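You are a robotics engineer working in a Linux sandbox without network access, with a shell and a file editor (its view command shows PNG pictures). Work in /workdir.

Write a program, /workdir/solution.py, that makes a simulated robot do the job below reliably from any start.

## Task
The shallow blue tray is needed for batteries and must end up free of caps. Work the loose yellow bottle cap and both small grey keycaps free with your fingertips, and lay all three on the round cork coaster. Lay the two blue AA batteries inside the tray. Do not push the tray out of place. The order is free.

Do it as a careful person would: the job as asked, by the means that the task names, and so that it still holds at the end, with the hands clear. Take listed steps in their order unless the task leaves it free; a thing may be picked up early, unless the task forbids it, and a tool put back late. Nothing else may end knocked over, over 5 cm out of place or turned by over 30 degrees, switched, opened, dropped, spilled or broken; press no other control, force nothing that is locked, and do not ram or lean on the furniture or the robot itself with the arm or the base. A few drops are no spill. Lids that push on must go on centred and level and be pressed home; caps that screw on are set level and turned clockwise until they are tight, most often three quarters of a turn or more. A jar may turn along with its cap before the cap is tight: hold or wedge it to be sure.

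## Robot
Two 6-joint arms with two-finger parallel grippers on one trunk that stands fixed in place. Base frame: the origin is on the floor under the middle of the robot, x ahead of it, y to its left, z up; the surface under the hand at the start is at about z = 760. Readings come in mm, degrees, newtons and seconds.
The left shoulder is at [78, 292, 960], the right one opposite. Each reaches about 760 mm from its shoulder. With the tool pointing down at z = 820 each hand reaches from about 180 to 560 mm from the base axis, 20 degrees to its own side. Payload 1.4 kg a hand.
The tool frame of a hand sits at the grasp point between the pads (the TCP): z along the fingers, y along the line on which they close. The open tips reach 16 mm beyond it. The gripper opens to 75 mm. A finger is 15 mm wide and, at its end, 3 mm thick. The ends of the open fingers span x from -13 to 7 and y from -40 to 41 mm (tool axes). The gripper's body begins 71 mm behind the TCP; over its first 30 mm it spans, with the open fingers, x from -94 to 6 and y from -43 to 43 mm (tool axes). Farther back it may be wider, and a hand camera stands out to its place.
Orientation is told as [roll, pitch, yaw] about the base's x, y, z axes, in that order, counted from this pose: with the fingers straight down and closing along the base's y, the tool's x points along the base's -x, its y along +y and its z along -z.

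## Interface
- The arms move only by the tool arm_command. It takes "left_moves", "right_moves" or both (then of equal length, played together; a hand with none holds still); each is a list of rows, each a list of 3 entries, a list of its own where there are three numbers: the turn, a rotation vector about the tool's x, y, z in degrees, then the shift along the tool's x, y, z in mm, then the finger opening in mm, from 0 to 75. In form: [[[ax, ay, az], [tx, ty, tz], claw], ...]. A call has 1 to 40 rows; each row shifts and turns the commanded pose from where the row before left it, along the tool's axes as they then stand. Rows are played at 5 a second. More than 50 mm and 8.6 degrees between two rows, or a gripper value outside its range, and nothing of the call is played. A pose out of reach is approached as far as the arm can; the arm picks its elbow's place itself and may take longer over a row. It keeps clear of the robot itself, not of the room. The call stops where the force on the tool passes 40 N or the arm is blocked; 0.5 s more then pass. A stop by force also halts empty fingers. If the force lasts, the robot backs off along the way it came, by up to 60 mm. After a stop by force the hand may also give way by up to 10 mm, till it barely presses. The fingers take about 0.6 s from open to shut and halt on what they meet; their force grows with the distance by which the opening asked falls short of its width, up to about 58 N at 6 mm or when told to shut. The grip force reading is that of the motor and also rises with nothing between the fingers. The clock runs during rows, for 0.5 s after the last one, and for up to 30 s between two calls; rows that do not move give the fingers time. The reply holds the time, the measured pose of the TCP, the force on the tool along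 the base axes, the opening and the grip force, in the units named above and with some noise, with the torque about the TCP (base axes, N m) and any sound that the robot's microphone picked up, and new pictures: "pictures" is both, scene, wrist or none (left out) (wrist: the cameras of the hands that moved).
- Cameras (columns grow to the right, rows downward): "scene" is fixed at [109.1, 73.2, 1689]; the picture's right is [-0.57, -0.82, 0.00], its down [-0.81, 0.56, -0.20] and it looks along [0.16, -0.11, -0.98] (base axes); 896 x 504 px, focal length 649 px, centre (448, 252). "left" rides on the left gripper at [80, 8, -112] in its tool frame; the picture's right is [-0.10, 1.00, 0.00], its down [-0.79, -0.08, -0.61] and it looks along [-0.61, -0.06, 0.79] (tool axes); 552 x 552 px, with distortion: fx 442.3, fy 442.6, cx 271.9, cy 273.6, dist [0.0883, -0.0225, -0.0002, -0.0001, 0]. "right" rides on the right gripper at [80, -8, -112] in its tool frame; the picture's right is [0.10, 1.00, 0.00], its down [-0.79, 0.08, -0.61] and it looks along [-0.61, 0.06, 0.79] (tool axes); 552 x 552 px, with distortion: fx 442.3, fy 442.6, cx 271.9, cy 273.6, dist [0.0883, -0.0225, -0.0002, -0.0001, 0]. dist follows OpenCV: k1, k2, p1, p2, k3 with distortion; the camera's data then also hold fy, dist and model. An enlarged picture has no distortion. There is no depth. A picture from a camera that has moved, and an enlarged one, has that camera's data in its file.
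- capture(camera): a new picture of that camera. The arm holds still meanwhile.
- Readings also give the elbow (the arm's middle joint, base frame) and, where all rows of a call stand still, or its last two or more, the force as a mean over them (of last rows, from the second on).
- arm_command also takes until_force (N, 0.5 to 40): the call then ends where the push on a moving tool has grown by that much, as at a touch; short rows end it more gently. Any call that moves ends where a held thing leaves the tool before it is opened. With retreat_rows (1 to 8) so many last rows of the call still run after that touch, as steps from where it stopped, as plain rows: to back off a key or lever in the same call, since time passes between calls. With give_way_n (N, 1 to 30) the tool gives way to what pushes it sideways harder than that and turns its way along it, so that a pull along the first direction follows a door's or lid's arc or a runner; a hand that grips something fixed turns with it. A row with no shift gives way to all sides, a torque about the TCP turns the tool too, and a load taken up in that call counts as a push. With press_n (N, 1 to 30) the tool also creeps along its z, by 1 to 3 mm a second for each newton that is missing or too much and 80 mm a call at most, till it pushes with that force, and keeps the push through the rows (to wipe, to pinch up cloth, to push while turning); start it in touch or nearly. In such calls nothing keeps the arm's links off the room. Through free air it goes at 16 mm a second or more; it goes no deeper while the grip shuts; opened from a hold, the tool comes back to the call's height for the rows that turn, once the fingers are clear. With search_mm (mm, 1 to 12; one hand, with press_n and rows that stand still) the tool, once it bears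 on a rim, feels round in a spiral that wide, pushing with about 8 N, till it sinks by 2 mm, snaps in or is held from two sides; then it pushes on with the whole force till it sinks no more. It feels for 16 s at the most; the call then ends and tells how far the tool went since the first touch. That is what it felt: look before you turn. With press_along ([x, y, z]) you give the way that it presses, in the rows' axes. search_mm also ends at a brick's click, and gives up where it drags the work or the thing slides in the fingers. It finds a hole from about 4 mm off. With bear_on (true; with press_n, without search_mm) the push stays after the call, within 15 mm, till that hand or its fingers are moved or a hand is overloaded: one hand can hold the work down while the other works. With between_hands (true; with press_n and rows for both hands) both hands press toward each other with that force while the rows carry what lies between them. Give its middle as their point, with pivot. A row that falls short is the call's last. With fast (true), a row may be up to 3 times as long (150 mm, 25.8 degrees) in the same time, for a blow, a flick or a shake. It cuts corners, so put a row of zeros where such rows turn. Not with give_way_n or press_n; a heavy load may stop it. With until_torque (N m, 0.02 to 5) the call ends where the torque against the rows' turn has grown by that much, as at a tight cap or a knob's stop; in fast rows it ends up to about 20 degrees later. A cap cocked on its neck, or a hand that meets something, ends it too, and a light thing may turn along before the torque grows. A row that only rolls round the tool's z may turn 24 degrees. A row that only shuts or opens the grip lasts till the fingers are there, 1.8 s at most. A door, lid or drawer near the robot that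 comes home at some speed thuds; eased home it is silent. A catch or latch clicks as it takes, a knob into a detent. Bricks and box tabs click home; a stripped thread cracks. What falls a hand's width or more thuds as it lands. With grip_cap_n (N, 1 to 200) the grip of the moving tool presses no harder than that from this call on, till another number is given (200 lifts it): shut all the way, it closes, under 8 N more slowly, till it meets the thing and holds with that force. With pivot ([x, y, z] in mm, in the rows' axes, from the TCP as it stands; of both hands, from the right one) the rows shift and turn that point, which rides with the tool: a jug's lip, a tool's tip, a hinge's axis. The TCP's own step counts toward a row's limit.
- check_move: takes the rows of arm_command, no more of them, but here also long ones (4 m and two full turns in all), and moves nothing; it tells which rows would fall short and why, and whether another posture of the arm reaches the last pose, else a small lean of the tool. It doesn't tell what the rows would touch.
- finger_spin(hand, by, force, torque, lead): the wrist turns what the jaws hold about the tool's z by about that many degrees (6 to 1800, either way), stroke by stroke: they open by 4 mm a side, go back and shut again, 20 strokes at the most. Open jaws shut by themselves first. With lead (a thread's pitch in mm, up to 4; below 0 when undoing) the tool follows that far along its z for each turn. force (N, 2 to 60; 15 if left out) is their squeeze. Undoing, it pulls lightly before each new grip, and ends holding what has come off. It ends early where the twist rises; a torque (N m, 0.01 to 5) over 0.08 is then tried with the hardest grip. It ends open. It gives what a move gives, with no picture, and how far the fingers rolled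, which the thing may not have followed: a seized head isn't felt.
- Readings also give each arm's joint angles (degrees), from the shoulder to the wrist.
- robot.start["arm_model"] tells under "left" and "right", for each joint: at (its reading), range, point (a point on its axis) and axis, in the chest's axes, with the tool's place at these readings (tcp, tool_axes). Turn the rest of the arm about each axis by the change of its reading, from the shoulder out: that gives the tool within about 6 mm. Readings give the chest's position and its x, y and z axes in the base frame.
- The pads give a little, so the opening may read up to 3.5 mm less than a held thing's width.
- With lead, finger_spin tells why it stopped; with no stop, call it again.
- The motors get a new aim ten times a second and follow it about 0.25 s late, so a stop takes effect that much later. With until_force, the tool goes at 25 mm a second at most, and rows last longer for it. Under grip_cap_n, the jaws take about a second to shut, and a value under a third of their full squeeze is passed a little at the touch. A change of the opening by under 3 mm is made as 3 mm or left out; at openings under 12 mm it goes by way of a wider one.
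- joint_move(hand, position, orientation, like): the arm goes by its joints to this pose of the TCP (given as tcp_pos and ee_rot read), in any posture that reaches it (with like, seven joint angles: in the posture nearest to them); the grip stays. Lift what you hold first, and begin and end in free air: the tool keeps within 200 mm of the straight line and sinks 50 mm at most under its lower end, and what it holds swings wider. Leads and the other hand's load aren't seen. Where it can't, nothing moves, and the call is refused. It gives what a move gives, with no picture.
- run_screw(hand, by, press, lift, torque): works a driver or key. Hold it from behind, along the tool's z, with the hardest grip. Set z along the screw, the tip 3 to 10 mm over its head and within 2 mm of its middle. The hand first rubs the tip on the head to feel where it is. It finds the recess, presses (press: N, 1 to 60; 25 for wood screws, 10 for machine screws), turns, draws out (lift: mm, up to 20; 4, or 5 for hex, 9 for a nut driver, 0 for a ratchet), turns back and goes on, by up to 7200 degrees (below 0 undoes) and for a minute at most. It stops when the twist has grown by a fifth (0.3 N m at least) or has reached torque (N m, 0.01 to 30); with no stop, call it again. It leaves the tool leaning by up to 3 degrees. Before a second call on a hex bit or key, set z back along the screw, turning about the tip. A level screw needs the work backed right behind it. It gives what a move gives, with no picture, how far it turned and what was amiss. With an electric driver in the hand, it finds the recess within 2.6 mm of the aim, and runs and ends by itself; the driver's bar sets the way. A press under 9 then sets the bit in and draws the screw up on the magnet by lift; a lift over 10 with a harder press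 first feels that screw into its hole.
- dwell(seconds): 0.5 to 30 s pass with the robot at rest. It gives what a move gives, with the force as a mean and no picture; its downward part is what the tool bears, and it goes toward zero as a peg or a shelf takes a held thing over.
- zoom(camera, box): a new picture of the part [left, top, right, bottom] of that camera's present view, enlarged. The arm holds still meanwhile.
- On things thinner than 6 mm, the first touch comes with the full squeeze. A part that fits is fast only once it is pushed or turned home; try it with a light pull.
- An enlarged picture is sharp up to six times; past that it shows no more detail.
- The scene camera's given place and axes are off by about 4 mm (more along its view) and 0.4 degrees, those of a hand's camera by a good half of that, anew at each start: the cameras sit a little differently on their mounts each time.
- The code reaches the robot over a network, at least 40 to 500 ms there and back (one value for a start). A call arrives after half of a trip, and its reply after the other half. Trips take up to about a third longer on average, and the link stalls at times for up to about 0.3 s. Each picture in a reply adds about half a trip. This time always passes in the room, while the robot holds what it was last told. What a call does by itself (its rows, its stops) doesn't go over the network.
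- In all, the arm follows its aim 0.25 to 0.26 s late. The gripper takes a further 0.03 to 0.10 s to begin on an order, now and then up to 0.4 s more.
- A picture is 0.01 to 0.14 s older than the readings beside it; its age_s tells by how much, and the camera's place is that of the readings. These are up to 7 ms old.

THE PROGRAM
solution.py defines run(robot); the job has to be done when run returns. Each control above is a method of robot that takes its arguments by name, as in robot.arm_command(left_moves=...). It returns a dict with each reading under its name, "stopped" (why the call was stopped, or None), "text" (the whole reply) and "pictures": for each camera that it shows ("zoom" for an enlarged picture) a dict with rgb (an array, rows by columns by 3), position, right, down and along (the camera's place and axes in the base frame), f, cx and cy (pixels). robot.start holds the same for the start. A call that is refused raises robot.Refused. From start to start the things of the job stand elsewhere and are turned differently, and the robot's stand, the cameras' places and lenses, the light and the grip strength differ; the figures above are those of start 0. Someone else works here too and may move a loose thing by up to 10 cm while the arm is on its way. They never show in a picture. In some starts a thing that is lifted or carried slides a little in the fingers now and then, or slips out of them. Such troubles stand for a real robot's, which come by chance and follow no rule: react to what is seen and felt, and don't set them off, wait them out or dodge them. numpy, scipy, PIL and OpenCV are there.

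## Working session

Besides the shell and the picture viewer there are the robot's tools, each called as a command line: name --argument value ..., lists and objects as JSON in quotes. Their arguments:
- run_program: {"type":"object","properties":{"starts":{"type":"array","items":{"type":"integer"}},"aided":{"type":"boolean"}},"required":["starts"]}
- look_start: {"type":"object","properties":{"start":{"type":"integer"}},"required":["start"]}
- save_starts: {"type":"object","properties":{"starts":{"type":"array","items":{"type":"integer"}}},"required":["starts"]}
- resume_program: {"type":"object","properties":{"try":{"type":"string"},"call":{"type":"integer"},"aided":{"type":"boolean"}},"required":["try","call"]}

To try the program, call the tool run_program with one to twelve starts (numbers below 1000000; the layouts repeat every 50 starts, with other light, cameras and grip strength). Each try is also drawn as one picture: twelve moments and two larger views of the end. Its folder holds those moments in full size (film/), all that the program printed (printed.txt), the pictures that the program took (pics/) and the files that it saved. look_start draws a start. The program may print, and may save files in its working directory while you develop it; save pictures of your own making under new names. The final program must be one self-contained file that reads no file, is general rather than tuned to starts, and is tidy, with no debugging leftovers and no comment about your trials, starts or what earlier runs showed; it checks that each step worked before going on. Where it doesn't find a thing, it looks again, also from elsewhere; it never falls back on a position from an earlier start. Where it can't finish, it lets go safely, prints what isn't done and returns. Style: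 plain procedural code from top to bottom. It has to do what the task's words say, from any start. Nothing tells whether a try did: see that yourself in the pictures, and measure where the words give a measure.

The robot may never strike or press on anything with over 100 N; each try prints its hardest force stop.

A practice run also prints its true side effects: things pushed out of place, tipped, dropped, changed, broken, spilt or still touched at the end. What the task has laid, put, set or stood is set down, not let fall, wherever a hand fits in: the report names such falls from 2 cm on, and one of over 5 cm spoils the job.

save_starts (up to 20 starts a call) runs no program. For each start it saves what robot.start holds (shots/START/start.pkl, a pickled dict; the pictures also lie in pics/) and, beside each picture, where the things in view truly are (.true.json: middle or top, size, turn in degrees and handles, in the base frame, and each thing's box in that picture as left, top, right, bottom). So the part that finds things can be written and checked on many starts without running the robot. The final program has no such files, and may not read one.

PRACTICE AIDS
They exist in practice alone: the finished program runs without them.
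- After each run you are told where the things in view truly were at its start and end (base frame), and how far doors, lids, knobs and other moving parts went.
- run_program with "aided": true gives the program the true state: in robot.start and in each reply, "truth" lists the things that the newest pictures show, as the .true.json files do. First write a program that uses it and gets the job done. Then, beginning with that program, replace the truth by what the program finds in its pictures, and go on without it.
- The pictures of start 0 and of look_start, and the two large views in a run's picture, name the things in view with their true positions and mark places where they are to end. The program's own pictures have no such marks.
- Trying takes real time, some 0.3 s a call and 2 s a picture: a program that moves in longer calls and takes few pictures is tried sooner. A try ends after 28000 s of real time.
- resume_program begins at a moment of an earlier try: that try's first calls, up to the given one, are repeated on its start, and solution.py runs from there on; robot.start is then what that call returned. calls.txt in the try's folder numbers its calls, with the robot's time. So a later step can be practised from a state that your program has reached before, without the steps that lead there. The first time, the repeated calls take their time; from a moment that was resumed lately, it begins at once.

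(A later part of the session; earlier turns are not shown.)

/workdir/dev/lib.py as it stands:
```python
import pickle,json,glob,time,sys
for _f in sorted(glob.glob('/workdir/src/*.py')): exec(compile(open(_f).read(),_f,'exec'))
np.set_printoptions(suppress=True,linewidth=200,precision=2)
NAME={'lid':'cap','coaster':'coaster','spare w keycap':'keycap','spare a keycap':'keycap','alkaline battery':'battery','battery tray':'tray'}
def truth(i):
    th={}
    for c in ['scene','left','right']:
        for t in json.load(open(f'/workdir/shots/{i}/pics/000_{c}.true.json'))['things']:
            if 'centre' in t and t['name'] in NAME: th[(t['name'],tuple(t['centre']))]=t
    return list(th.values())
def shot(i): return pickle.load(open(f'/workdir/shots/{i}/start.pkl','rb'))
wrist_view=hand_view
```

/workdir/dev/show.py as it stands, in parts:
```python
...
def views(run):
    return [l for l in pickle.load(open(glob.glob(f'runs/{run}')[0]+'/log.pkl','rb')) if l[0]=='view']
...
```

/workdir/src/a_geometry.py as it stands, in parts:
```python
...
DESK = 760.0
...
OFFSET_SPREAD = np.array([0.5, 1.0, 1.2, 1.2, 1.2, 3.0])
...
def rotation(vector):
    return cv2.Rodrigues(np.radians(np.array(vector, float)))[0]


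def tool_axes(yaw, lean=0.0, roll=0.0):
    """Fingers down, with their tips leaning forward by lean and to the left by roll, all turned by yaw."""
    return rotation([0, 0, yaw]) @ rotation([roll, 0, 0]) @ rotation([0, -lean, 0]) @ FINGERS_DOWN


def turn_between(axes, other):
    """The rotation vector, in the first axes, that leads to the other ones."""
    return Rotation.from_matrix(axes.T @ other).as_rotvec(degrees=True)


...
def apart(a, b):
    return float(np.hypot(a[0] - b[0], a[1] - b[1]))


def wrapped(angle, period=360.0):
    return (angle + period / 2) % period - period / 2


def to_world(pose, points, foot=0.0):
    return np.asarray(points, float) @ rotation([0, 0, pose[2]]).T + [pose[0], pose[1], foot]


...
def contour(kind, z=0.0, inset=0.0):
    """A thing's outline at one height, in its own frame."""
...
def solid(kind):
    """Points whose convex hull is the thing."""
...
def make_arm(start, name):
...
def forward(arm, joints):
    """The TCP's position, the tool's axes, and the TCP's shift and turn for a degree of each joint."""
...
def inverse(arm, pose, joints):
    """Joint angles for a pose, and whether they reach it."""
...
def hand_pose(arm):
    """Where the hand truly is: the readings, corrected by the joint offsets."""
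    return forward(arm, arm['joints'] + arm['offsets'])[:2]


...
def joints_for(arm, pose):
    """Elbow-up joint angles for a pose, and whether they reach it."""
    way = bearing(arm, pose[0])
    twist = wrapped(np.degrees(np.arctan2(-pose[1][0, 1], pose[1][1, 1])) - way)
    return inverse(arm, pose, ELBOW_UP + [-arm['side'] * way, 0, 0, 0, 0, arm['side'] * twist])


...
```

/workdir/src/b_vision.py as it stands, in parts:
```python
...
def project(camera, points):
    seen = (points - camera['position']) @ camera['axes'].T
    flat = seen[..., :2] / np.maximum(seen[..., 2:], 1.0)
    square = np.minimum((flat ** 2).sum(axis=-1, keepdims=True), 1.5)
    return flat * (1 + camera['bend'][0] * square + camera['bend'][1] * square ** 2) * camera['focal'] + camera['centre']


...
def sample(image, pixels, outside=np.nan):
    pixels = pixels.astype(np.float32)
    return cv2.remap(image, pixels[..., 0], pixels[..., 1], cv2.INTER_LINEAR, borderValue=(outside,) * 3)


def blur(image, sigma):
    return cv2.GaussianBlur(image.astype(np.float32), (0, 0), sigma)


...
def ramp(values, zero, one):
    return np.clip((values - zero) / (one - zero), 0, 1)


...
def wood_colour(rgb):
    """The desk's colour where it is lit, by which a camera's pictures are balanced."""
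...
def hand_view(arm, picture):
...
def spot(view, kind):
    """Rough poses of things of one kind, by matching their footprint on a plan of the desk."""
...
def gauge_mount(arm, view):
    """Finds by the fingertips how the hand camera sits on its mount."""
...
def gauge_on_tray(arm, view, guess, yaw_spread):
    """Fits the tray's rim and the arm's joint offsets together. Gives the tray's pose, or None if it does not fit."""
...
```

run_program --starts '[0,1,2]' --aided true

```text
start 0: the program ran to its end; ended at 139 s after 92 calls; force stops 0; side effects: none; picture: runs/010_start0/film.png
truly, at the start (base frame, mm): lid middle [450.0, -25.0, 770.0], turned 180.0 degrees; coaster middle [374.0, 208.0, 763.0], turned 2.0 degrees; spare w keycap middle [465.0, 28.0, 768.0], turned 180.0 degrees; spare a keycap middle [435.0, 28.0, 768.0], turned 180.0 degrees; alkaline battery middle [410.0, -224.0, 767.0], turned 129.0 degrees; battery tray top [450.0, 0.0, 763.0], turned 180.0 degrees; alkaline battery middle [286.0, -127.0, 767.0], turned -43.0 degrees; battery tray middle [450.0, 0.0, 767.0], turned 180.0 degrees; mobile phone middle [615.0, 37.0, 764.0], turned -156.0 degrees; orange memory stick middle [572.0, -73.0, 764.0], turned -76.0 degrees; teal memory stick middle [564.0, -110.0, 764.0], turned -108.0 degrees; remote dim key middle [582.0, -238.0, 771.0], slid to -0.0 (shut 0.0, open 2.0); light strip remote middle [590.0, -205.0, 765.0], turned 180.0 degrees; remote colour key middle [595.0, -207.0, 771.0], slid to -0.0 (shut 0.0, open 2.0); remote power key middle [607.0, -177.0, 771.0], slid to -0.0 (shut 0.0, open 2.0); microfibre cloth middle [693.0, 345.0, 763.0], its own corners [[799.0, 480.0, 763.0], [561.0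, 451.0, 763.0], [586.0, 210.0, 764.0], [829.0, 238.0, 764.0]], 100% lying open
truly, at the end (base frame, mm): lid middle [449.0, -26.0, 770.0], turned -180.0 degrees; coaster middle [374.0, 208.0, 763.0], turned 2.0 degrees; spare w keycap middle [465.0, 28.0, 768.0], turned 180.0 degrees; spare a keycap middle [435.0, 28.0, 768.0], turned 180.0 degrees; alkaline battery middle [410.0, -224.0, 767.0], turned 129.0 degrees; battery tray top [450.0, 0.0, 763.0], turned 180.0 degrees; alkaline battery middle [286.0, -127.0, 767.0], turned -43.0 degrees; remote dim key middle [582.0, -238.0, 771.0], slid to -0.0 (shut 0.0, open 2.0); battery tray middle [450.0, 0.0, 767.0], turned 180.0 degrees; light strip remote middle [590.0, -205.0, 765.0], turned 180.0 degrees; remote colour key middle [595.0, -207.0, 771.0], slid to -0.0 (shut 0.0, open 2.0)
truly, parts that move: remote dim key slides from 0 (shut) to 2 (open) mm: -0 at the start, -0 to -0 on the way, -0 at the end; remote colour key slides from 0 (shut) to 2 (open) mm: -0 at the start, -0 to -0 on the way, -0 at the end; remote power key slides from 0 (shut) to 2 (open) mm: -0 at the start, -0 to -0 on the way, -0 at the end
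left [-0.6 -0.6  1.5  0.2  0.4 -3.7] [2.  0.2 0.5] [449.7   7.7   1.5]
 yaw -90 11.0/-0 5.6/0 6.9/0 5.2/2 2.4/1 2.1/2 1.3/3 1.2/3 0.9/4
 yaw 0 9.5/1 7.3/1 6.7/2 4.0/2 1.8/1 1.6/1 1.6/3 1.5/3 1.4/3
right [ 0.6  0.3 -0.7 -0.7  1.   1.7] [-1.8  1.3  1.9] [452.8   4.9   1.6]
 yaw 90 6.8/1 6.9/1 6.9/1 2.7/2 2.6/1 1.6/3 1.4/4 1.2/3 1.2/4
 yaw 0 8.0/1 2.7/1 3.7/-0 3.8/-1 3.6/-0 1.4/2 1.3/3 1.3/3 1.2/4

start 1: the program ran to its end; ended at 124 s after 73 calls; force stops 0; side effects: none; picture: runs/010_start1/film.png
truly, at the start (base frame, mm): lid middle [450.0, 25.0, 770.0], turned 180.0 degrees; coaster middle [323.0, 137.0, 763.0], turned -58.0 degrees; spare w keycap middle [465.0, 78.0, 768.0], turned 180.0 degrees; spare a keycap middle [435.0, 78.0, 768.0], turned 180.0 degrees; alkaline battery middle [387.0, -193.0, 767.0], turned 97.0 degrees; battery tray top [450.0, 50.0, 763.0], turned 180.0 degrees; alkaline battery middle [383.0, -40.0, 767.0], turned -87.0 degrees; battery tray middle [450.0, 50.0, 767.0], turned 180.0 degrees; teal memory stick middle [564.0, -60.0, 764.0], turned -108.0 degrees; remote dim key middle [582.0, -188.0, 771.0], slid to -0.0 (shut 0.0, open 2.0); light strip remote middle [590.0, -155.0, 765.0], turned 180.0 degrees; remote colour key middle [595.0, -157.0, 771.0], slid to -0.0 (shut 0.0, open 2.0); orange memory stick middle [572.0, -23.0, 764.0], turned -76.0 degrees; remote power key middle [607.0, -127.0, 771.0], slid to -0.0 (shut 0.0, open 2.0); mobile phone middle [615.0, 87.0, 764.0], turned -156.0 degrees
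truly, at the end (base frame, mm): lid middle [450.0, 24.0, 770.0], turned 180.0 degrees; coaster middle [323.0, 137.0, 763.0], turned -58.0 degrees; spare w keycap middle [465.0, 77.0, 768.0], turned 180.0 degrees; spare a keycap middle [436.0, 78.0, 768.0], turned 180.0 degrees; alkaline battery middle [387.0, -193.0, 767.0], turned 97.0 degrees; battery tray top [450.0, 49.0, 763.0], turned 180.0 degrees; alkaline battery middle [383.0, -40.0, 767.0], turned -87.0 degrees; battery tray middle [450.0, 49.0, 767.0], turned 180.0 degrees; remote dim key middle [582.0, -188.0, 771.0], slid to -0.0 (shut 0.0, open 2.0); light strip remote middle [590.0, -155.0, 765.0], turned 180.0 degrees; remote colour key middle [595.0, -157.0, 771.0], slid to -0.0 (shut 0.0, open 2.0); spare drive middle [609.0, -443.0, 763.0], turned 22.0 degrees
truly, parts that move: remote dim key slides from 0 (shut) to 2 (open) mm: -0 at the start, -0 to -0 on the way, -0 at the end; remote colour key slides from 0 (shut) to 2 (open) mm: -0 at the start, -0 to -0 on the way, -0 at the end; remote power key slides from 0 (shut) to 2 (open) mm: -0 at the start, -0 to -0 on the way, -0 at the end
left [ 0.  -0.5  0.8 -0.1  1.8 -1.1] [-1.4  1.5  0.8] [450.3  55.   -0.2]
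 yaw -90 7.5/2 5.9/0 4.9/2 3.1/2 1.3/2 1.1/3 1.0/3 0.9/4 0.5/5
 yaw 0 5.1/-0 5.2/0 3.8/-1 2.4/2 1.8/0 2.2/0 1.1/4 1.0/4 0.9/5
right [-0.1 -0.2  1.7  4.1 -0.3  0.5] [ 1.8  2.  -2.7] [430.   52.6  -1.7]
 yaw 90 6.0/2 5.5/0 5.3/2 3.8/1 -0.4/0 1.4/-0 -0.6/2 -0.8/1 -0.6/3

start 2: the program ran to its end; ended at 142 s after 92 calls; force stops 0; side effects: none; picture: runs/010_start2/film.png
truly, at the start (base frame, mm): lid middle [400.0, -75.0, 770.0], turned 180.0 degrees; coaster middle [313.0, 164.0, 763.0], turned 86.0 degrees; spare w keycap middle [415.0, -22.0, 768.0], turned 180.0 degrees; spare a keycap middle [385.0, -22.0, 768.0], turned 180.0 degrees; alkaline battery middle [402.0, -301.0, 767.0], turned 14.0 degrees; battery tray top [400.0, -50.0, 763.0], turned 180.0 degrees; alkaline battery middle [375.0, -133.0, 767.0], turned 175.0 degrees; battery tray middle [400.0, -50.0, 767.0], turned 180.0 degrees; teal memory stick middle [514.0, -160.0, 764.0], turned -108.0 degrees; orange memory stick middle [522.0, -123.0, 764.0], turned -76.0 degrees; mobile phone middle [565.0, -13.0, 764.0], turned -156.0 degrees; light strip remote middle [540.0, -255.0, 765.0], turned 180.0 degrees; remote colour key middle [545.0, -257.0, 771.0], slid to -0.0 (shut 0.0, open 2.0); remote power key middle [557.0, -226.0, 771.0], slid to -0.0 (shut 0.0, open 2.0); microfibre cloth middle [643.0, 295.0, 763.0], its own corners [[749.0, 430.0, 763.0], [511.0, 401.0, 763.0], [536.0, 160.0, 764.0], [779.0, 188.0, 764.0]], 100% lying open; sponge middle [700.0, -45.0, 776.0]
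truly, at the end (base frame, mm): lid middle [400.0, -75.0, 770.0], turned 180.0 degrees; coaster middle [313.0, 164.0, 763.0], turned 86.0 degrees; spare w keycap middle [415.0, -22.0, 768.0], turned 180.0 degrees; spare a keycap middle [385.0, -22.0, 768.0], turned 180.0 degrees; alkaline battery middle [402.0, -301.0, 767.0], turned 14.0 degrees; battery tray top [400.0, -50.0, 763.0], turned 180.0 degrees; alkaline battery middle [375.0, -133.0, 767.0], turned 175.0 degrees; remote dim key middle [532.0, -288.0, 771.0], slid to -0.0 (shut 0.0, open 2.0); light strip remote middle [540.0, -255.0, 765.0], turned 180.0 degrees; battery tray middle [400.0, -50.0, 767.0], turned 180.0 degrees; remote colour key middle [545.0, -257.0, 771.0], slid to -0.0 (shut 0.0, open 2.0); teal memory stick middle [514.0, -160.0, 764.0], turned -108.0 degrees; remote power key middle [557.0, -226.0, 771.0], slid to -0.0 (shut 0.0, open 2.0); orange memory stick middle [522.0, -123.0, 764.0], turned -76.0 degrees
truly, parts that move: remote colour key slides from 0 (shut) to 2 (open) mm: -0 at the start, -0 to -0 on the way, -0 at the end; remote power key slides from 0 (shut) to 2 (open) mm: -0 at the start, -0 to -0 on the way, -0 at the end; remote dim key slides from 0 (shut) to 2 (open) mm: -0 at the start, -0 to -0 on the way, -0 at the end
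left [-0.2 -0.2  1.2  1.1 -1.1 -1. ] [ 0.5  0.4 -0.8] [390.7 -53.5  -1.7]
 yaw -90 5.0/2 4.1/0 2.7/-0 2.5/-0 1.5/3 1.4/5 1.5/3 1.3/5 1.2/5
 yaw 0 6.1/1 5.2/1 2.9/2 3.1/0 1.3/2 1.4/2 1.2/2 1.1/3 1.0/4
right [0.3 0.2 0.5 3.  1.7 1. ] [-0.2 -2.2 -0.6] [386.8 -50.7  -0.6]
 yaw 90 7.1/2 5.2/2 4.6/1 3.9/2 2.0/-0 1.9/2 1.3/4 1.0/5 0.8/6
 yaw 0 7.7/1 4.8/1 2.9/1 1.7/2 1.5/2 1.5/2 1.3/2 1.2/4 0.8/4
```

```bash
cd /workdir && export OMP_NUM_THREADS=1 OPENBLAS_NUM_THREADS=1; cat > dev/p1.py <<'E'
exec(open('dev/lib.py').read())
R=[]
for i in range(40):
    s=shot(i);T=[t for t in truth(i) if t['name']=='battery tray'][0]
    for n in('left','right'):
        arm=make_arm(s,n);gauge_mount(arm,hand_view(arm,s['pictures'][n]));v=hand_view(arm,s['pictures'][n]);v['span']=(250,250)
        c=[t for t in spot(v,'tray') if t['seen']>.9 and t['score']>.4 and apart(t['pose'],T['centre'])<50]
        if not c: continue
        p=gauge_on_tray(arm,v,c[0]['pose'],8.)
        if p is None: continue
        # true hand pose: move the estimate by the frame error
        pos,ax=hand_pose(arm);dy=wrapped(T['yaw']-p[2],180);Rz=rotation([0,0,dy])
        pos=Rz@(pos-[p[0],p[1],0])+[*T['centre'][:2],0];ax=Rz@ax
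        rp,ra,J=forward(arm,arm['joints']);q=inverse(arm,(pos,ax),arm['joints'])[0]-arm['joints']
        R.append(np.r_[i,arm['side'],pos-rp,ra@turn_between(ra,ax),q,np.array(T['centre'][:2])-p[:2]])
R=np.array(R);pickle.dump(R,open('dev/p1.pkl','wb'));print(len(R))
print('tcp err mean',R[:,2:5].mean(0),'sd',R[:,2:5].std(0),'rot mean',R[:,5:8].mean(0),'sd',R[:,5:8].std(0));print('q mean',R[:,8:14].mean(0),'sd',R[:,8:14].std(0));print(np.corrcoef(R[:,8:14].T));print('frame err',R[:,14:].mean(0),R[:,14:].std(0))
E
python dev/p1.py
```

```text
14
tcp err mean [-1.45 -0.3   2.23] sd [4.27 6.47 2.51] rot mean [-0.37 -0.2   0.99] sd [1.38 1.47 1.77]
q mean [-0.22 -0.77  0.51 -0.06 -0.04  0.91] sd [0.66 1.11 1.17 1.42 1.06 1.88]
[[ 1.   -0.67  0.28 -0.79 -0.28  0.45]
 [-0.67  1.   -0.88  0.77  0.36 -0.63]
 [ 0.28 -0.88  1.   -0.53 -0.34  0.57]
 [-0.79  0.77 -0.53  1.    0.2  -0.43]
 [-0.28  0.36 -0.34  0.2   1.   -0.21]
 [ 0.45 -0.63  0.57 -0.43 -0.21  1.  ]]
frame err [1.05 1.79] [4.32 4.55]
```

```bash
cd /workdir && export OMP_NUM_THREADS=1 OPENBLAS_NUM_THREADS=1; cat > dev/p2.py <<'E'
exec(open('dev/show.py').read().split("if __name__")[0])
def prior(arm,sp,s):
    J=forward(arm,joints_for(arm,(np.array([400,100.*arm['side'],800]),tool_axes(0)))[0])[2][:3]
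    return np.linalg.inv(np.diag(np.array(sp,float)**-2)+J.T@J/s**2)
for run in sys.argv[1:]:
  V=views(run)
  for sp,s in ((OFFSET_SPREAD,1e3),([1,1.5,2,2,1.5,3],5),([1,1.5,2,2,1.5,3],3)):
    for name in('left','right'):
        st=None;o=[]
        for l in V:
            T=[t for t in l[3] or [] if t['name']=='battery tray' and 'centre' in t]
            if l[1]['name']!=name or not T: continue
            arm=copy.deepcopy(l[1]);st=st or (np.zeros(6),prior(arm,sp,s));arm['offsets'],arm['doubt']=st;v=hand_view(arm,arm['picture'])
            if apart(v['middle'],T[0]['centre'])>60: continue
            c=[t for t in spot(v,'tray') if t['seen']>.5 and t['score']>.4]
            p=gauge_on_tray(arm,v,c[0]['pose'],8.) if c else None
            if p is None: continue
            st=arm['offsets'],arm['doubt'];o.append(np.r_[p[:2]-T[0]['centre'][:2],wrapped(p[2]-T[0]['yaw'],180)])
            if len(o)>7:break
        dz=[(forward(arm,q+st[0])[0]-forward(arm,q)[0])[2] for q in [joints_for(arm,(np.array([x,y*arm['side'],790.]),tool_axes(0,10)))[0] for x,y in((450,0),(280,130),(400,250))]]
        print(run,s,name[0],st[0].round(1),'dz',np.round(dz,1),'err x',np.array(o)[:,0].round(),'y',np.array(o)[:,1].round())
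E
python dev/p2.py 9a 9b
```

```text
9a 1000.0 l [ 0.1 -0.   0.4  0.6  0.5 -4.3] dz [-1.4 -1.  -1.1] err x [-1.  0. -3. -4. -2. -1. -2. -2.] y [-3.  1.  2. -1.  1.  3.  1.  1.]
9a 1000.0 r [ 0.2  0.2 -0.5 -0.8  1.4  3.1] dz [-0.2  0.2  0.2] err x [2. 3. 5. 6. 5. 6. 6. 6.] y [-1. -1.  2.  1.  1.  1.  1.  2.]
9a 5 l [ 0.4  0.2 -0.1  0.8  0.5 -4.2] dz [-1.5 -0.7 -0.9] err x [-0.  0. -3. -5. -3. -2. -3. -3.] y [-5. -2. -0. -3. -1.  1. -1. -1.]
9a 5 r [ 0.4  0.1 -0.2 -0.9  1.4  3.1] dz [-0.1  0.1  0.1] err x [1. 1. 3. 4. 3. 4. 5. 4.] y [-1. -1.  3.  2.  2.  3.  2.  3.]
9a 3 l [ 0.5  0.5 -0.5  1.   0.5 -4.2] dz [-1.5 -0.4 -0.7] err x [-0.  1. -2. -5. -3. -1. -2. -2.] y [-5. -4. -2. -4. -2. -0. -2. -2.]
9a 3 r [ 0.4 -0.1  0.1 -1.1  1.4  3.1] dz [ 0.  -0.1  0. ] err x [0. 1. 3. 3. 3. 4. 4. 4.] y [-1. -1.  2.  1.  2.  2.  1.  3.]
9b 1000.0 l [ 0.3  0.1 -0.2  0.   2.1 -1.2] dz [-0.2 -0.   0.2] err x [-6. -3.  0.  0. -0.  2.  2.  3.] y [-3. -3.  2.  3.  0.  3.  4.  4.]
9b 1000.0 r [-0.   1.   0.5  4.8 -0.6 -0.4] dz [-8.5 -4.2 -5.6] err x [-33. -20. -20. -18. -22. -11. -19. -14.] y [36.  5.  4.  4.  6. 16.  6. 13.]
9b 5 l [ 0.8  0.1 -0.3  0.1  2.1 -1.1] dz [0.  0.2 0.3] err x [-7. -4. -2. -2. -2. -1. -1.  0.] y [-5. -4. -1.  0. -3. -1. -0. -0.]
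9b 5 r [-0.3  2.  -1.6  5.9 -0.6 -0.5] dz [-8.2 -2.6 -4.4] err x [-24. -13. -15. -15. -18.  -9. -16. -12.] y [35.  9.  7.  4.  5. 14.  5. 12.]
9b 3 l [ 0.9  0.1 -0.3  0.1  2.1 -1.1] dz [0.  0.2 0.4] err x [-7. -4. -2. -2. -2. -2. -1. -0.] y [-5. -5. -2. -1. -4. -1. -1. -0.]
9b 3 r [-0.3  2.8 -3.1  6.6 -0.6 -0.5] dz [-8.  -1.4 -3.6] err x [-20.  -9. -12. -13. -16.  -9. -15. -11.] y [37. 11.  9.  6.  7. 14.  6. 12.]
```

```bash
cd /workdir && export OMP_NUM_THREADS=1 OPENBLAS_NUM_THREADS=1; cat > dev/p3.py <<'E'
exec(open('dev/show.py').read().split("if __name__")[0])
# independent fit of each view with a wide prior: true hand error per view
for run in sys.argv[1:]:
    V=views(run)
    for k,l in enumerate(V):
        T=[t for t in l[3] or [] if t['name']=='battery tray' and 'centre' in t]
        if not T or l[1]['name']!='right': continue
        T=T[0];arm=copy.deepcopy(l[1]);arm['doubt']=np.diag(OFFSET_SPREAD**2);v=hand_view(arm,arm['picture'])
        if apart(v['middle'],T['centre'])>80: continue
        c=[t for t in spot(v,'tray') if t['seen']>.5 and t['score']>.4]
        p=gauge_on_tray(arm,v,c[0]['pose'],8.) if c else None
        if p is None: continue
        pos,ax=hand_pose(arm);dy=wrapped(T['yaw']-p[2],180);Rz=rotation([0,0,dy]);pos=Rz@(pos-[p[0],p[1],0])+[*T['centre'][:2],0];ax=Rz@ax
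        rp,ra,J=forward(arm,arm['joints']);q=inverse(arm,(pos,ax),arm['joints'])[0]-arm['joints']
        print(k,'q',arm['joints'].round(),'tcp err',(pos-rp).round(1),'rot',(ra@turn_between(ra,ax)).round(1),'dq',q.round(1),'seen %.2f'%c[0]['seen'])
E
python dev/p3.py 9b | head -16
```

```text
1 q [42. 45. 55. 65. 90.  0.] tcp err [-40.   42.1  -6.9] rot [  2.7   4.9 -88.3] dq [ 5.6  5.2 -8.1 17.2 10.9 94.2] seen 1.00
2 q [ 42.  40.  73.  44.  76. -42.] tcp err [  3.5 -18.5 -11.8] rot [-3.2  4.4  1.5] dq [-2.2  4.1 -5.5  7.8 -1.7 -3.5] seen 0.80
3 q [46. 50. 52. 61. 99. 34.] tcp err [  3.2 -20.2  -8.1] rot [-3.8  3.8  1.1] dq [-1.9  3.8 -5.5  6.7 -0.7 -3. ] seen 1.00
101 q [39. 67. 39. 65. 94. 40.] tcp err [ -1.  -18.7  -5. ] rot [-3.1  4.8  1.3] dq [ -1.7   8.7 -16.1  12.9  -0.9  -2.9] seen 0.88
102 q [42. 52. 46. 67. 91. -0.] tcp err [  4.2 -20.9  -7.7] rot [-3.2  4.9  1.2] dq [ -2.4   6.5 -10.5   9.8  -1.5  -3.3] seen 1.00
108 q [45. 78. 18. 72. 99. 45.] tcp err [ -7.1 -31.7  -9.9] rot [-3.7  4.5  1.1] dq [-2.  -4.2 10.6 -1.1 -0.9 -3.1] seen 0.95
109 q [43. 66. 42. 53. 93. 43.] tcp err [  0.5 -20.3 -11.3] rot [-3.8  4.6  1.6] dq [ -1.7   7.  -12.   10.9  -1.2  -3.1] seen 0.70
110 q [45. 71. 29. 65. 99. 44.] tcp err [ -4.7 -29.8 -12.8] rot [-4.3  5.   1.2] dq [-2.1  2.5 -2.6  6.2 -1.1 -3.2] seen 0.96
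112 q [44. 65. 34. 64. 91. -0.] tcp err [  1.8 -24.7  -8.9] rot [-3.7  4.7  1.2] dq [ -2.2   8.9 -16.   13.1  -1.4  -3.2] seen 0.64
113 q [45. 75. 29. 67. 99. 44.] tcp err [  1.3 -23.5  -0.1] rot [-2.4  3.2  1.4] dq [-2.   0.8 -1.5  4.2 -1.  -3.3] seen 0.93
114 q [43. 54. 44. 67. 91. -1.] tcp err [  2.2 -18.8  -7.8] rot [-3.5  4.6  1.7] dq [ -1.9   6.3 -10.3   9.7  -1.2  -3.4] seen 1.00
```

```bash
cd /workdir && export OMP_NUM_THREADS=1 OPENBLAS_NUM_THREADS=1; grep '^ V' runs/9b/dev.txt | head -10 | cut -c1-150; cat > dev/p4.py <<'E'
exec(open('dev/show.py').read().split("if __name__")[0])
o=[]
for k in (0,1):
    l=views('9b')[k];arm=copy.deepcopy(l[1]);v=hand_view(arm,arm['picture']);im=np.clip(v['sharp'],0,255).astype(np.uint8)[:400].copy()
    for t in spot(v,'tray'):
        print(k,t['pose'],t['score'],t['seen'],t['alone'])
        cv2.polylines(im,[cv2.convexHull(project(v['camera'],to_world(t['pose'],solid('tray'),DESK)).round().astype(np.int32))],True,(255,0,0),1)
    o.append(im)
cv2.imwrite('dev/v.png',np.hstack(o)[:,:,::-1])
E
python dev/p4.py
```

```text
 V0 l G tra[444,47,0]*
 V1 r G tra[417,86,-95]*
 V2 r G tra[430,55,-3]* coa[309,145,0]* cap[429,30,0]* key[417,84,-4]* key[447,83,-4]*
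 V3 r G tra[431,54,-2]* coa[309,145,0] cap[430,29,0]* key[417,82,-2]* key[448,81,0]*
 V4 l G tra[446,47,0]* coa[309,145,0] cap[446,22,2] key[431,76,1] key[461,76,2]
 V5 l G tra[450,54,-1]* coa[309,145,0] cap[451,28,0]* key[436,82,-1]* key[466,82,88]*
 V6 l G tra[450,54,-1]* coa[309,145,0] cap[450,28,0]* key[436,82,0]* key[466,81,90]*
 V7 r G tra[434,51,-2]* coa[309,145,0] cap[433,27,0]* key[420,80,88]* key[450,80,0]* bat[364,-36,-88]*
 V8 r G tra[438,51,-2]* coa[309,145,0] cap[438,27,0]* key[425,79,88] key[455,79,0] bat[369,-36,-88]*
 V9 r - tra[438,51,-2] coa[309,145,0] cap[438,26,0]* key[425,79,88] key[455,79,0] bat[368,-38,-87]* bat[368,-192,-84]*
0 [445.    41.04   0.  ] 0.7913103669621185 0.875 0.8173770904541016
1 [459.21 110.39 -90.  ] 0.5574991078985597 1.0 0.982918918132782
```

View /workdir/dev/v.png

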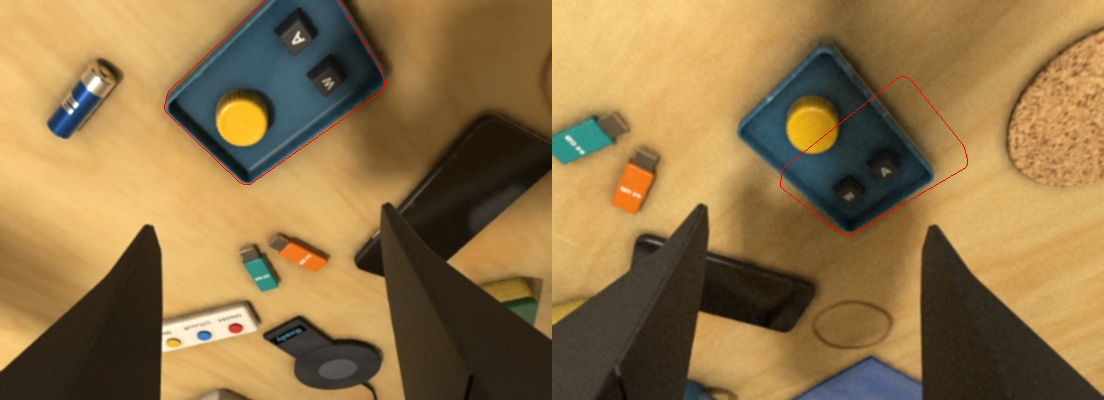

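```bash
cd /workdir && export OMP_NUM_THREADS=1 OPENBLAS_NUM_THREADS=1; cat > dev/p5.py <<'E'
exec(open('dev/show.py').read().split("if __name__")[0])
o=[]
for k in (1,112):
    l=views('9b')[k];arm=copy.deepcopy(l[1]);v=hand_view(arm,arm['picture']);rgb=blur(v['sharp'],.8);gb=(rgb[...,1]+3)/(rgb[...,2]+3)
    print(wood_colour(arm['picture']['rgb']),np.percentile(gb[v['blue']>.3],[5,25,50,75,95]))
    o.append(np.hstack([x[:300,100:450] for x in [np.clip(v['sharp'],0,255)]+[np.dstack([m*255]*3) for m in(v['maps']['tray'],v['maps']['battery'],ramp(gb,.4,1.0))]]))
cv2.imwrite('dev/v.png',np.vstack(o)[:,:,::-1].astype(np.uint8))
M=[]
for i in range(40):
    s=shot(i);T=[t for t in truth(i) if t['name']=='battery tray'][0];r=[]
    for n in('left','right'):
        arm=make_arm(s,n);v=hand_view(arm,s['pictures'][n]);rgb=blur(v['sharp'],.8);gb=(rgb[...,1]+3)/(rgb[...,2]+3)
        px=project(v['camera'],to_world(np.r_[T['centre'][:2],0],np.random.uniform(-30,30,(300,3))*[1,1.4,0],765))[None]
        ok=(sample(v['blue'],px)[0]>.25)&(sample(v['clear'],px,0.)[0]>.9)
        if ok.sum()>60: M.append(np.percentile(sample(gb,px)[0][ok],[10,50]))
M=np.array(M);print(len(M),np.sort(M[:,1]).round(2))
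E
python dev/p5.py
```

```text
[165.54 124.5   72.66] [0.82 0.84 0.86 1.09 1.1 ]
[170.86 130.53  76.71] [0.51 0.63 0.81 0.85 0.86]
18 [0.87 0.87 0.87 0.88 0.88 0.88 0.88 0.88 0.89 0.89 0.89 0.89 0.89 0.89 0.9  0.9  0.91 0.92]
```

View /workdir/dev/v.png

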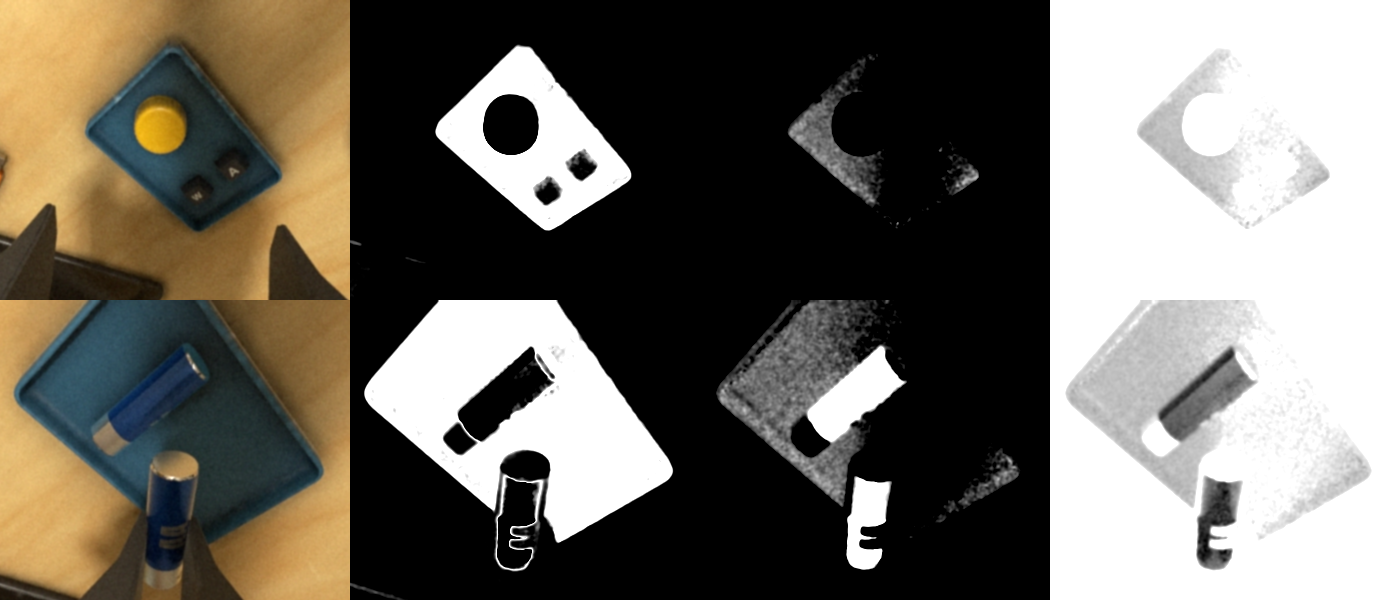

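```bash
cd /workdir && export OMP_NUM_THREADS=1 OPENBLAS_NUM_THREADS=1; python dev/show.py 9b:66 9b:67 9b:72 | cut -c1-300; python - <<'E'
import cv2,numpy as np
a=cv2.imread('dev/v.png');b=cv2.imread('shots/1/pics/000_scene.png');b=np.pad(b,((0,0),(0,a.shape[1]-b.shape[1]),(0,0)))
cv2.imwrite('dev/v.png',np.vstack([a,b]))
E
```

```text
9b:66 bat[368, -193, -84] q0.82 s0.74 a1.00 v1.00
9b:67 key[568, -493, 27] q0.65 s0.63 a0.61 v1.00; key[543, -599, 8] q0.60 s0.61 a0.40 v0.88; key[536, -546, 7] q0.52 s0.50 a0.67 v1.00; key[545, -444, 26] q0.50 s0.46 a0.69 v1.00; key[630, -444, 28] q0.48 s0.51 a0.12 v1.00
9b:72 key[548, -602, 9] q0.63 s0.64 a0.67 v1.00; key[572, -496, 26] q0.59 s0.62 a0.66 v1.00; key[541, -548, 7] q0.51 s0.51 a0.68 v1.00; key[545, -582, 8] q0.48 s0.45 a0.51 v1.00
```

View /workdir/dev/v.png

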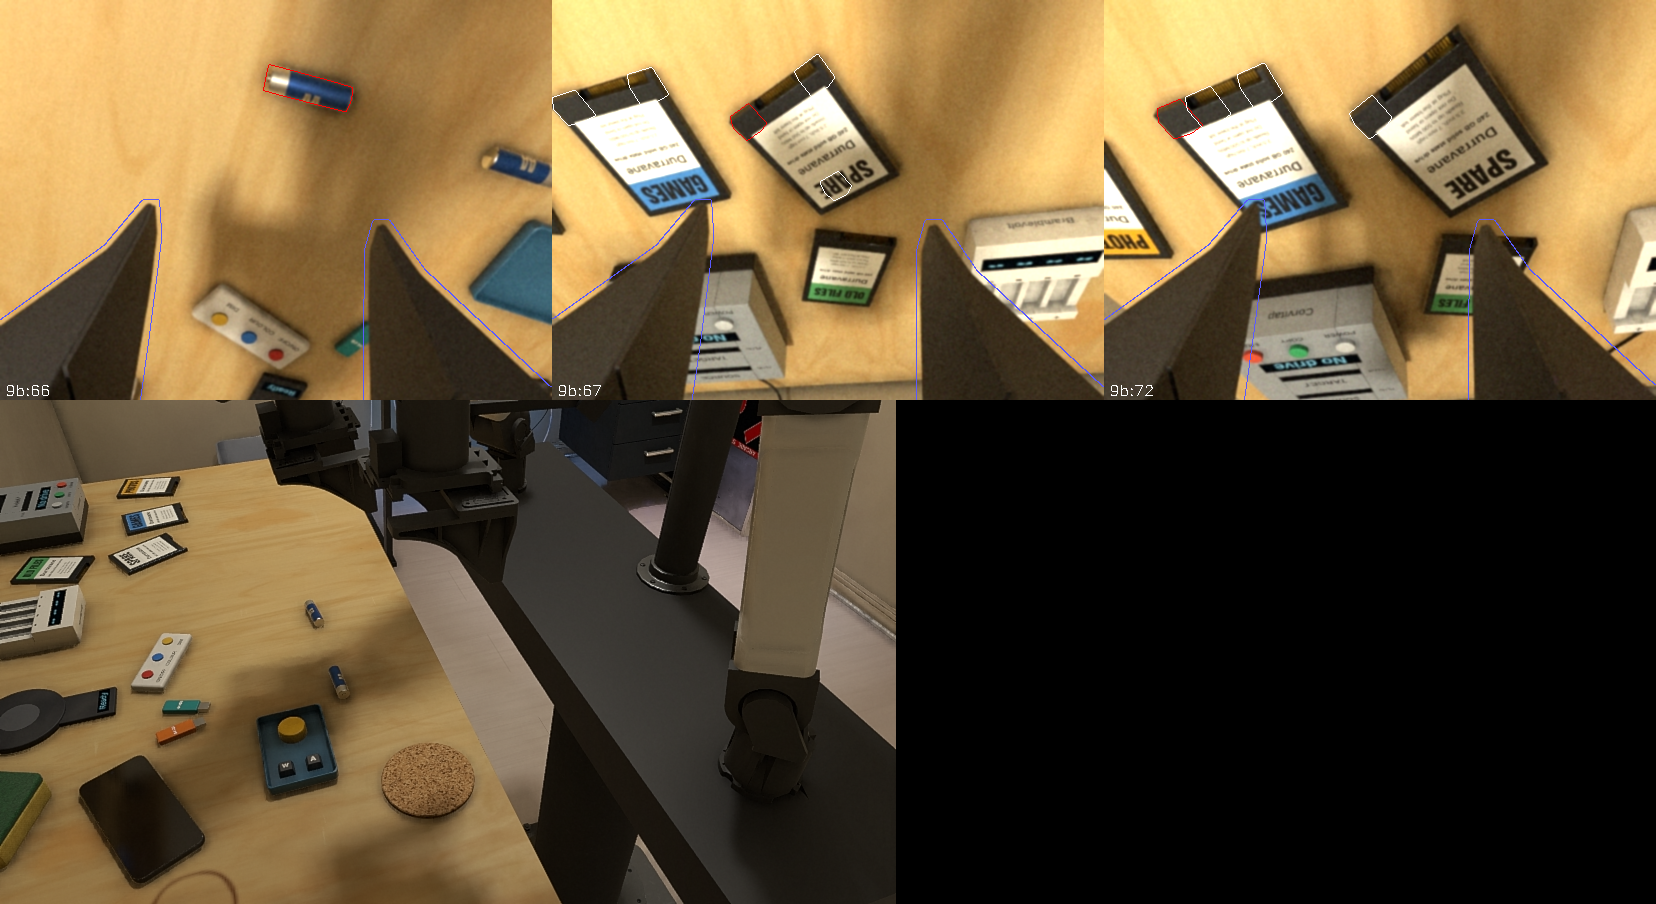

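```bash
cd /workdir && python - <<'E'
import pickle,numpy as np
np.set_printoptions(suppress=True,linewidth=200,precision=0)
L=[l for l in pickle.load(open('runs/9b/log.pkl','rb')) if l[0]=='move']
for l in L:
    if np.abs(l[8]).max()>9.5: print(l[1],l[2][0],'q0',l[3],'q',l[4],'F',l[8])
E
grep -n "stopped" runs/9b/calls.txt | head -5 | cut -c1-300; sed -n 350,359p runs/9b/dev.txt | cut -c1-140
```

```text
right [ 514. -429.  926.] q0 [15. 23. 88. 64. 90.  0.] q [-16.  43.  57.  60.  90.  -1.] F [-10.6, 4.0, -2.9]
right [ 566. -494.  834.] q0 [-16.  43.  57.  60.  90.  -1.] q [-22.  67.  31.  63.  76. -48.] F [-11.5, 5.3, -0.9]
right [ 556. -488.  813.] q0 [-20.  71.  30.  64. 103.  42.] q [-20.  71.  32.  65. 103.  42.] F [10.4, -4.3, -2.2]
right [ 566. -492.  834.] q0 [-24.  62.  43.  52.  71. -47.] q [-22.  66.  31.  62.  76. -47.] F [-13.5, 4.7, -1.6]
right [ 538. -480.  897.] q0 [-22.  66.  32.  63.  76. -47.] q [-20.  56.  39.  65.  90.  -1.] F [11.1, -4.1, 2.6]
right [ 573. -492.  834.] q0 [-20.  56.  39.  65.  90.  -1.] q [-19.  68.  28.  61. 103.  38.] F [-11.3, 2.2, 0.3]
right [ 543. -482.  897.] q0 [-20.  69.  33.  62. 103.  38.] q [-20.  60.  30.  69.  91.   0.] F [9.6, -4.0, 1.6]
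right [ 575. -490.  834.] q0 [-24.  67.  36.  57.  71. -48.] q [-23.  61.  45.  51.  71. -46.] F [12.9, -7.0, 0.5]
right [ 544. -474.  897.] q0 [-22.  60.  51.  45.  71. -45.] q [-19.  58.  34.  67.  90.   0.] F [-11.7, 3.6, -2.9]
right [ 566. -492.  834.] q0 [-24.  63.  42.  52.  71. -47.] q [-21.  66.  32.  62.  76. -47.] F [-13.0, 5.1, 0.4]
right [ 538. -480.  897.] q0 [-22.  67.  32.  62.  76. -47.] q [-20.  57.  38.  65.  90.  -0.] F [11.2, -4.1, 3.1]
right [ 572. -492.  834.] q0 [-20.  56.  39.  65.  90.  -0.] q [-19.  69.  28.  61. 103.  38.] F [-15.5, 4.2, -2.2]
right [ 554. -485.  813.] q0 [-19.  71.  31.  63. 103.  38.] q [-19.  70.  31.  63. 103.  38.] F [-10.2, 3.7, -0.3]
right [ 543. -482.  897.] q0 [-19.  70.  31.  63. 103.  38.] q [-21.  58.  35.  66.  91.  -0.] F [13.9, -4.1, 1.5]
right [ 538. -480.  897.] q0 [-22.  69.  28.  65.  76. -49.] q [-20.  57.  39.  67.  91.  -0.] F [11.4, -4.8, 2.0]
right [ 541. -600.  834.] q0 [-20.  41.  59.  58.  90.  -0.] q [-34.  66.  38.  53.  74. -41.] F [-11.4, 9.2, 0.9]
right [436.  31. 791.] q0 [39. 69. 37. 65. 94. 41.] q [40. 69. 38. 63. 94. 41.] F [10.9, 9.2, -1.9]
right [435.  83. 810.] q0 [45. 78. 18. 72. 99. 45.] q [43. 67. 42. 54. 93. 43.] F [11.6, 11.4, -2.5]
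right [428.  75. 809.] q0 [43. 66. 42. 53. 93. 43.] q [45. 71. 29. 64. 99. 44.] F [-8.7, -11.1, -0.8]
right [433.  80. 810.] q0 [45. 71. 29. 65. 99. 44.] q [43. 63. 47. 50. 93. 43.] F [10.6, 11.4, -1.6]
right [428.  78. 809.] q0 [44. 65. 34. 64. 91. -0.] q [45. 73. 27. 66. 99. 44.] F [-22.8, -23.1, -2.9]
right [423.  77. 800.] q0 [45. 75. 29. 67. 99. 44.] q [46. 70. 38. 61. 98. 40.] F [10.1, 9.9, -1.2]
   !! stopped in row 8 (right hand): the force on the tool passed its limit at 40 N (the readings are from after the stop); the commanded po
  247 t477 move r [ 571.4 -493.6  834.1] err [-15.    5.5 -19.8] F [5.0, -1.2, 0.0] w 30.2
 V73 r - tra[431,54,-2] coa[303,139,0] bat[368,-38,-87] bat[368,-193,-84] key[329,140,-32] key[572,-496,26] cap[289,129,0]
< take False
> let_go
< let_go None
> inspect keycap
   !! stopped in row 3 (right hand): the force on the tool passed its limit at 40 N (the readings are from after the stop); the commanded po
  249 t480 move r [ 556.  -487.9  812.9] err [-13.7   4.1 -18.1] F [10.4, -4.3, -2.2] w 30.2
  250 t482 move r [ 542.  -484.1  897. ] err [-0.8  0.3 11.4] F [-4.8, 2.9, -1.6] w 74.6
```

```bash
cd /workdir && export OMP_NUM_THREADS=1 OPENBLAS_NUM_THREADS=1; cat > dev/c6.py <<'E'
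exec(open('dev/show.py').read().split("if __name__")[0])
np.set_printoptions(precision=3)
R=[];rng=np.random.default_rng(0)
def add(tag,v,pic,c):
    r=np.sqrt(rng.uniform(0,30**2,600));a=rng.uniform(0,7,600);px=project(v['camera'],np.c_[c[0]+r*np.cos(a),c[1]+r*np.sin(a),np.full(600,765.)])[None]
    ok=(sample(v['clear'],px,0.)[0]>.99)&(sample(v['laden'],px,1.)[0]<.1)
    if ok.sum()<200: return
    k=np.nanmedian(sample(v['red'],px)[0][ok]);m=(v['blue']<-.25)&(v['laden']<.1)&(v['clear']>0)&(v['sharp'][...,1]>50)
    hole=np.zeros(m.shape,np.uint8);cv2.fillConvexPoly(hole,cv2.convexHull(project(v['camera'],to_world([*c[:2],0],contour('coaster',3,-20),DESK)).astype(np.int32)),1)
    w=v['red'][m&(hole==0)];R.append((k,tag,np.percentile(w,[10,50,90,97]),(pic['rgb'][...,0][m]>250).mean()))
for run in('007*','9a','9b'):
    for n,l in enumerate(views(run)):
        T=[t for t in l[3] or [] if t['name']=='coaster' and 'centre' in t]
        if T and n%2: add(f'{run}:{n}',hand_view(l[1],l[1]['picture']),l[1]['picture'],T[0]['centre'])
for i in range(40):
    s=shot(i);T=[t for t in truth(i) if t['name']=='coaster'][0];add(f's{i}',hand_view(make_arm(s,'left'),s['pictures']['left']),s['pictures']['left'],T['centre'])
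R.sort(key=lambda r:r[0]);print(len(R))
for r in R[:7]+R[-3:]+sorted(R,key=lambda r:-r[3])[:6]: print(r[1],'cork %.3f'%r[0],'wood',r[2],'clipped %.2f'%r[3])
print(make_arm(s,'left')['range'])
E
python dev/c6.py
```

```text
85
9a:49 cork 0.021 wood [-0.069 -0.059 -0.041 -0.029] clipped 0.00
9a:47 cork 0.023 wood [-0.065 -0.054 -0.036 -0.027] clipped 0.00
9a:45 cork 0.024 wood [-0.067 -0.058 -0.039 -0.03 ] clipped 0.00
9a:11 cork 0.053 wood [-0.02  -0.012 -0.003  0.002] clipped 0.00
007*:23 cork 0.057 wood [-0.019 -0.009  0.002  0.008] clipped 0.00
9b:71 cork 0.058 wood [-0.037 -0.021 -0.003  0.006] clipped 0.00
9b:69 cork 0.058 wood [-0.024 -0.009  0.008  0.017] clipped 0.00
s22 cork 0.093 wood [-0.004  0.007  0.023  0.033] clipped 0.00
s32 cork 0.094 wood [-0.009  0.005  0.026  0.038] clipped 0.00
9b:25 cork 0.097 wood [-0.003  0.008  0.024  0.032] clipped 0.00
s18 cork 0.072 wood [-0.008  0.003  0.017  0.025] clipped 0.07
s12 cork 0.077 wood [-0.012 -0.001  0.014  0.024] clipped 0.06
9a:41 cork 0.074 wood [-0.019 -0.009  0.008  0.016] clipped 0.01
9b:19 cork 0.092 wood [-0.002  0.009  0.025  0.035] clipped 0.00
9b:35 cork 0.088 wood [-0.004  0.007  0.023  0.031] clipped 0.00
9a:1 cork 0.067 wood [-0.011  0.001  0.017  0.025] clipped 0.00
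[[-148.  173.]
 [ -88.  118.]
 [   2.  175.]
 [ -88.   88.]
 [   2.  178.]
 [-118.  118.]]
```

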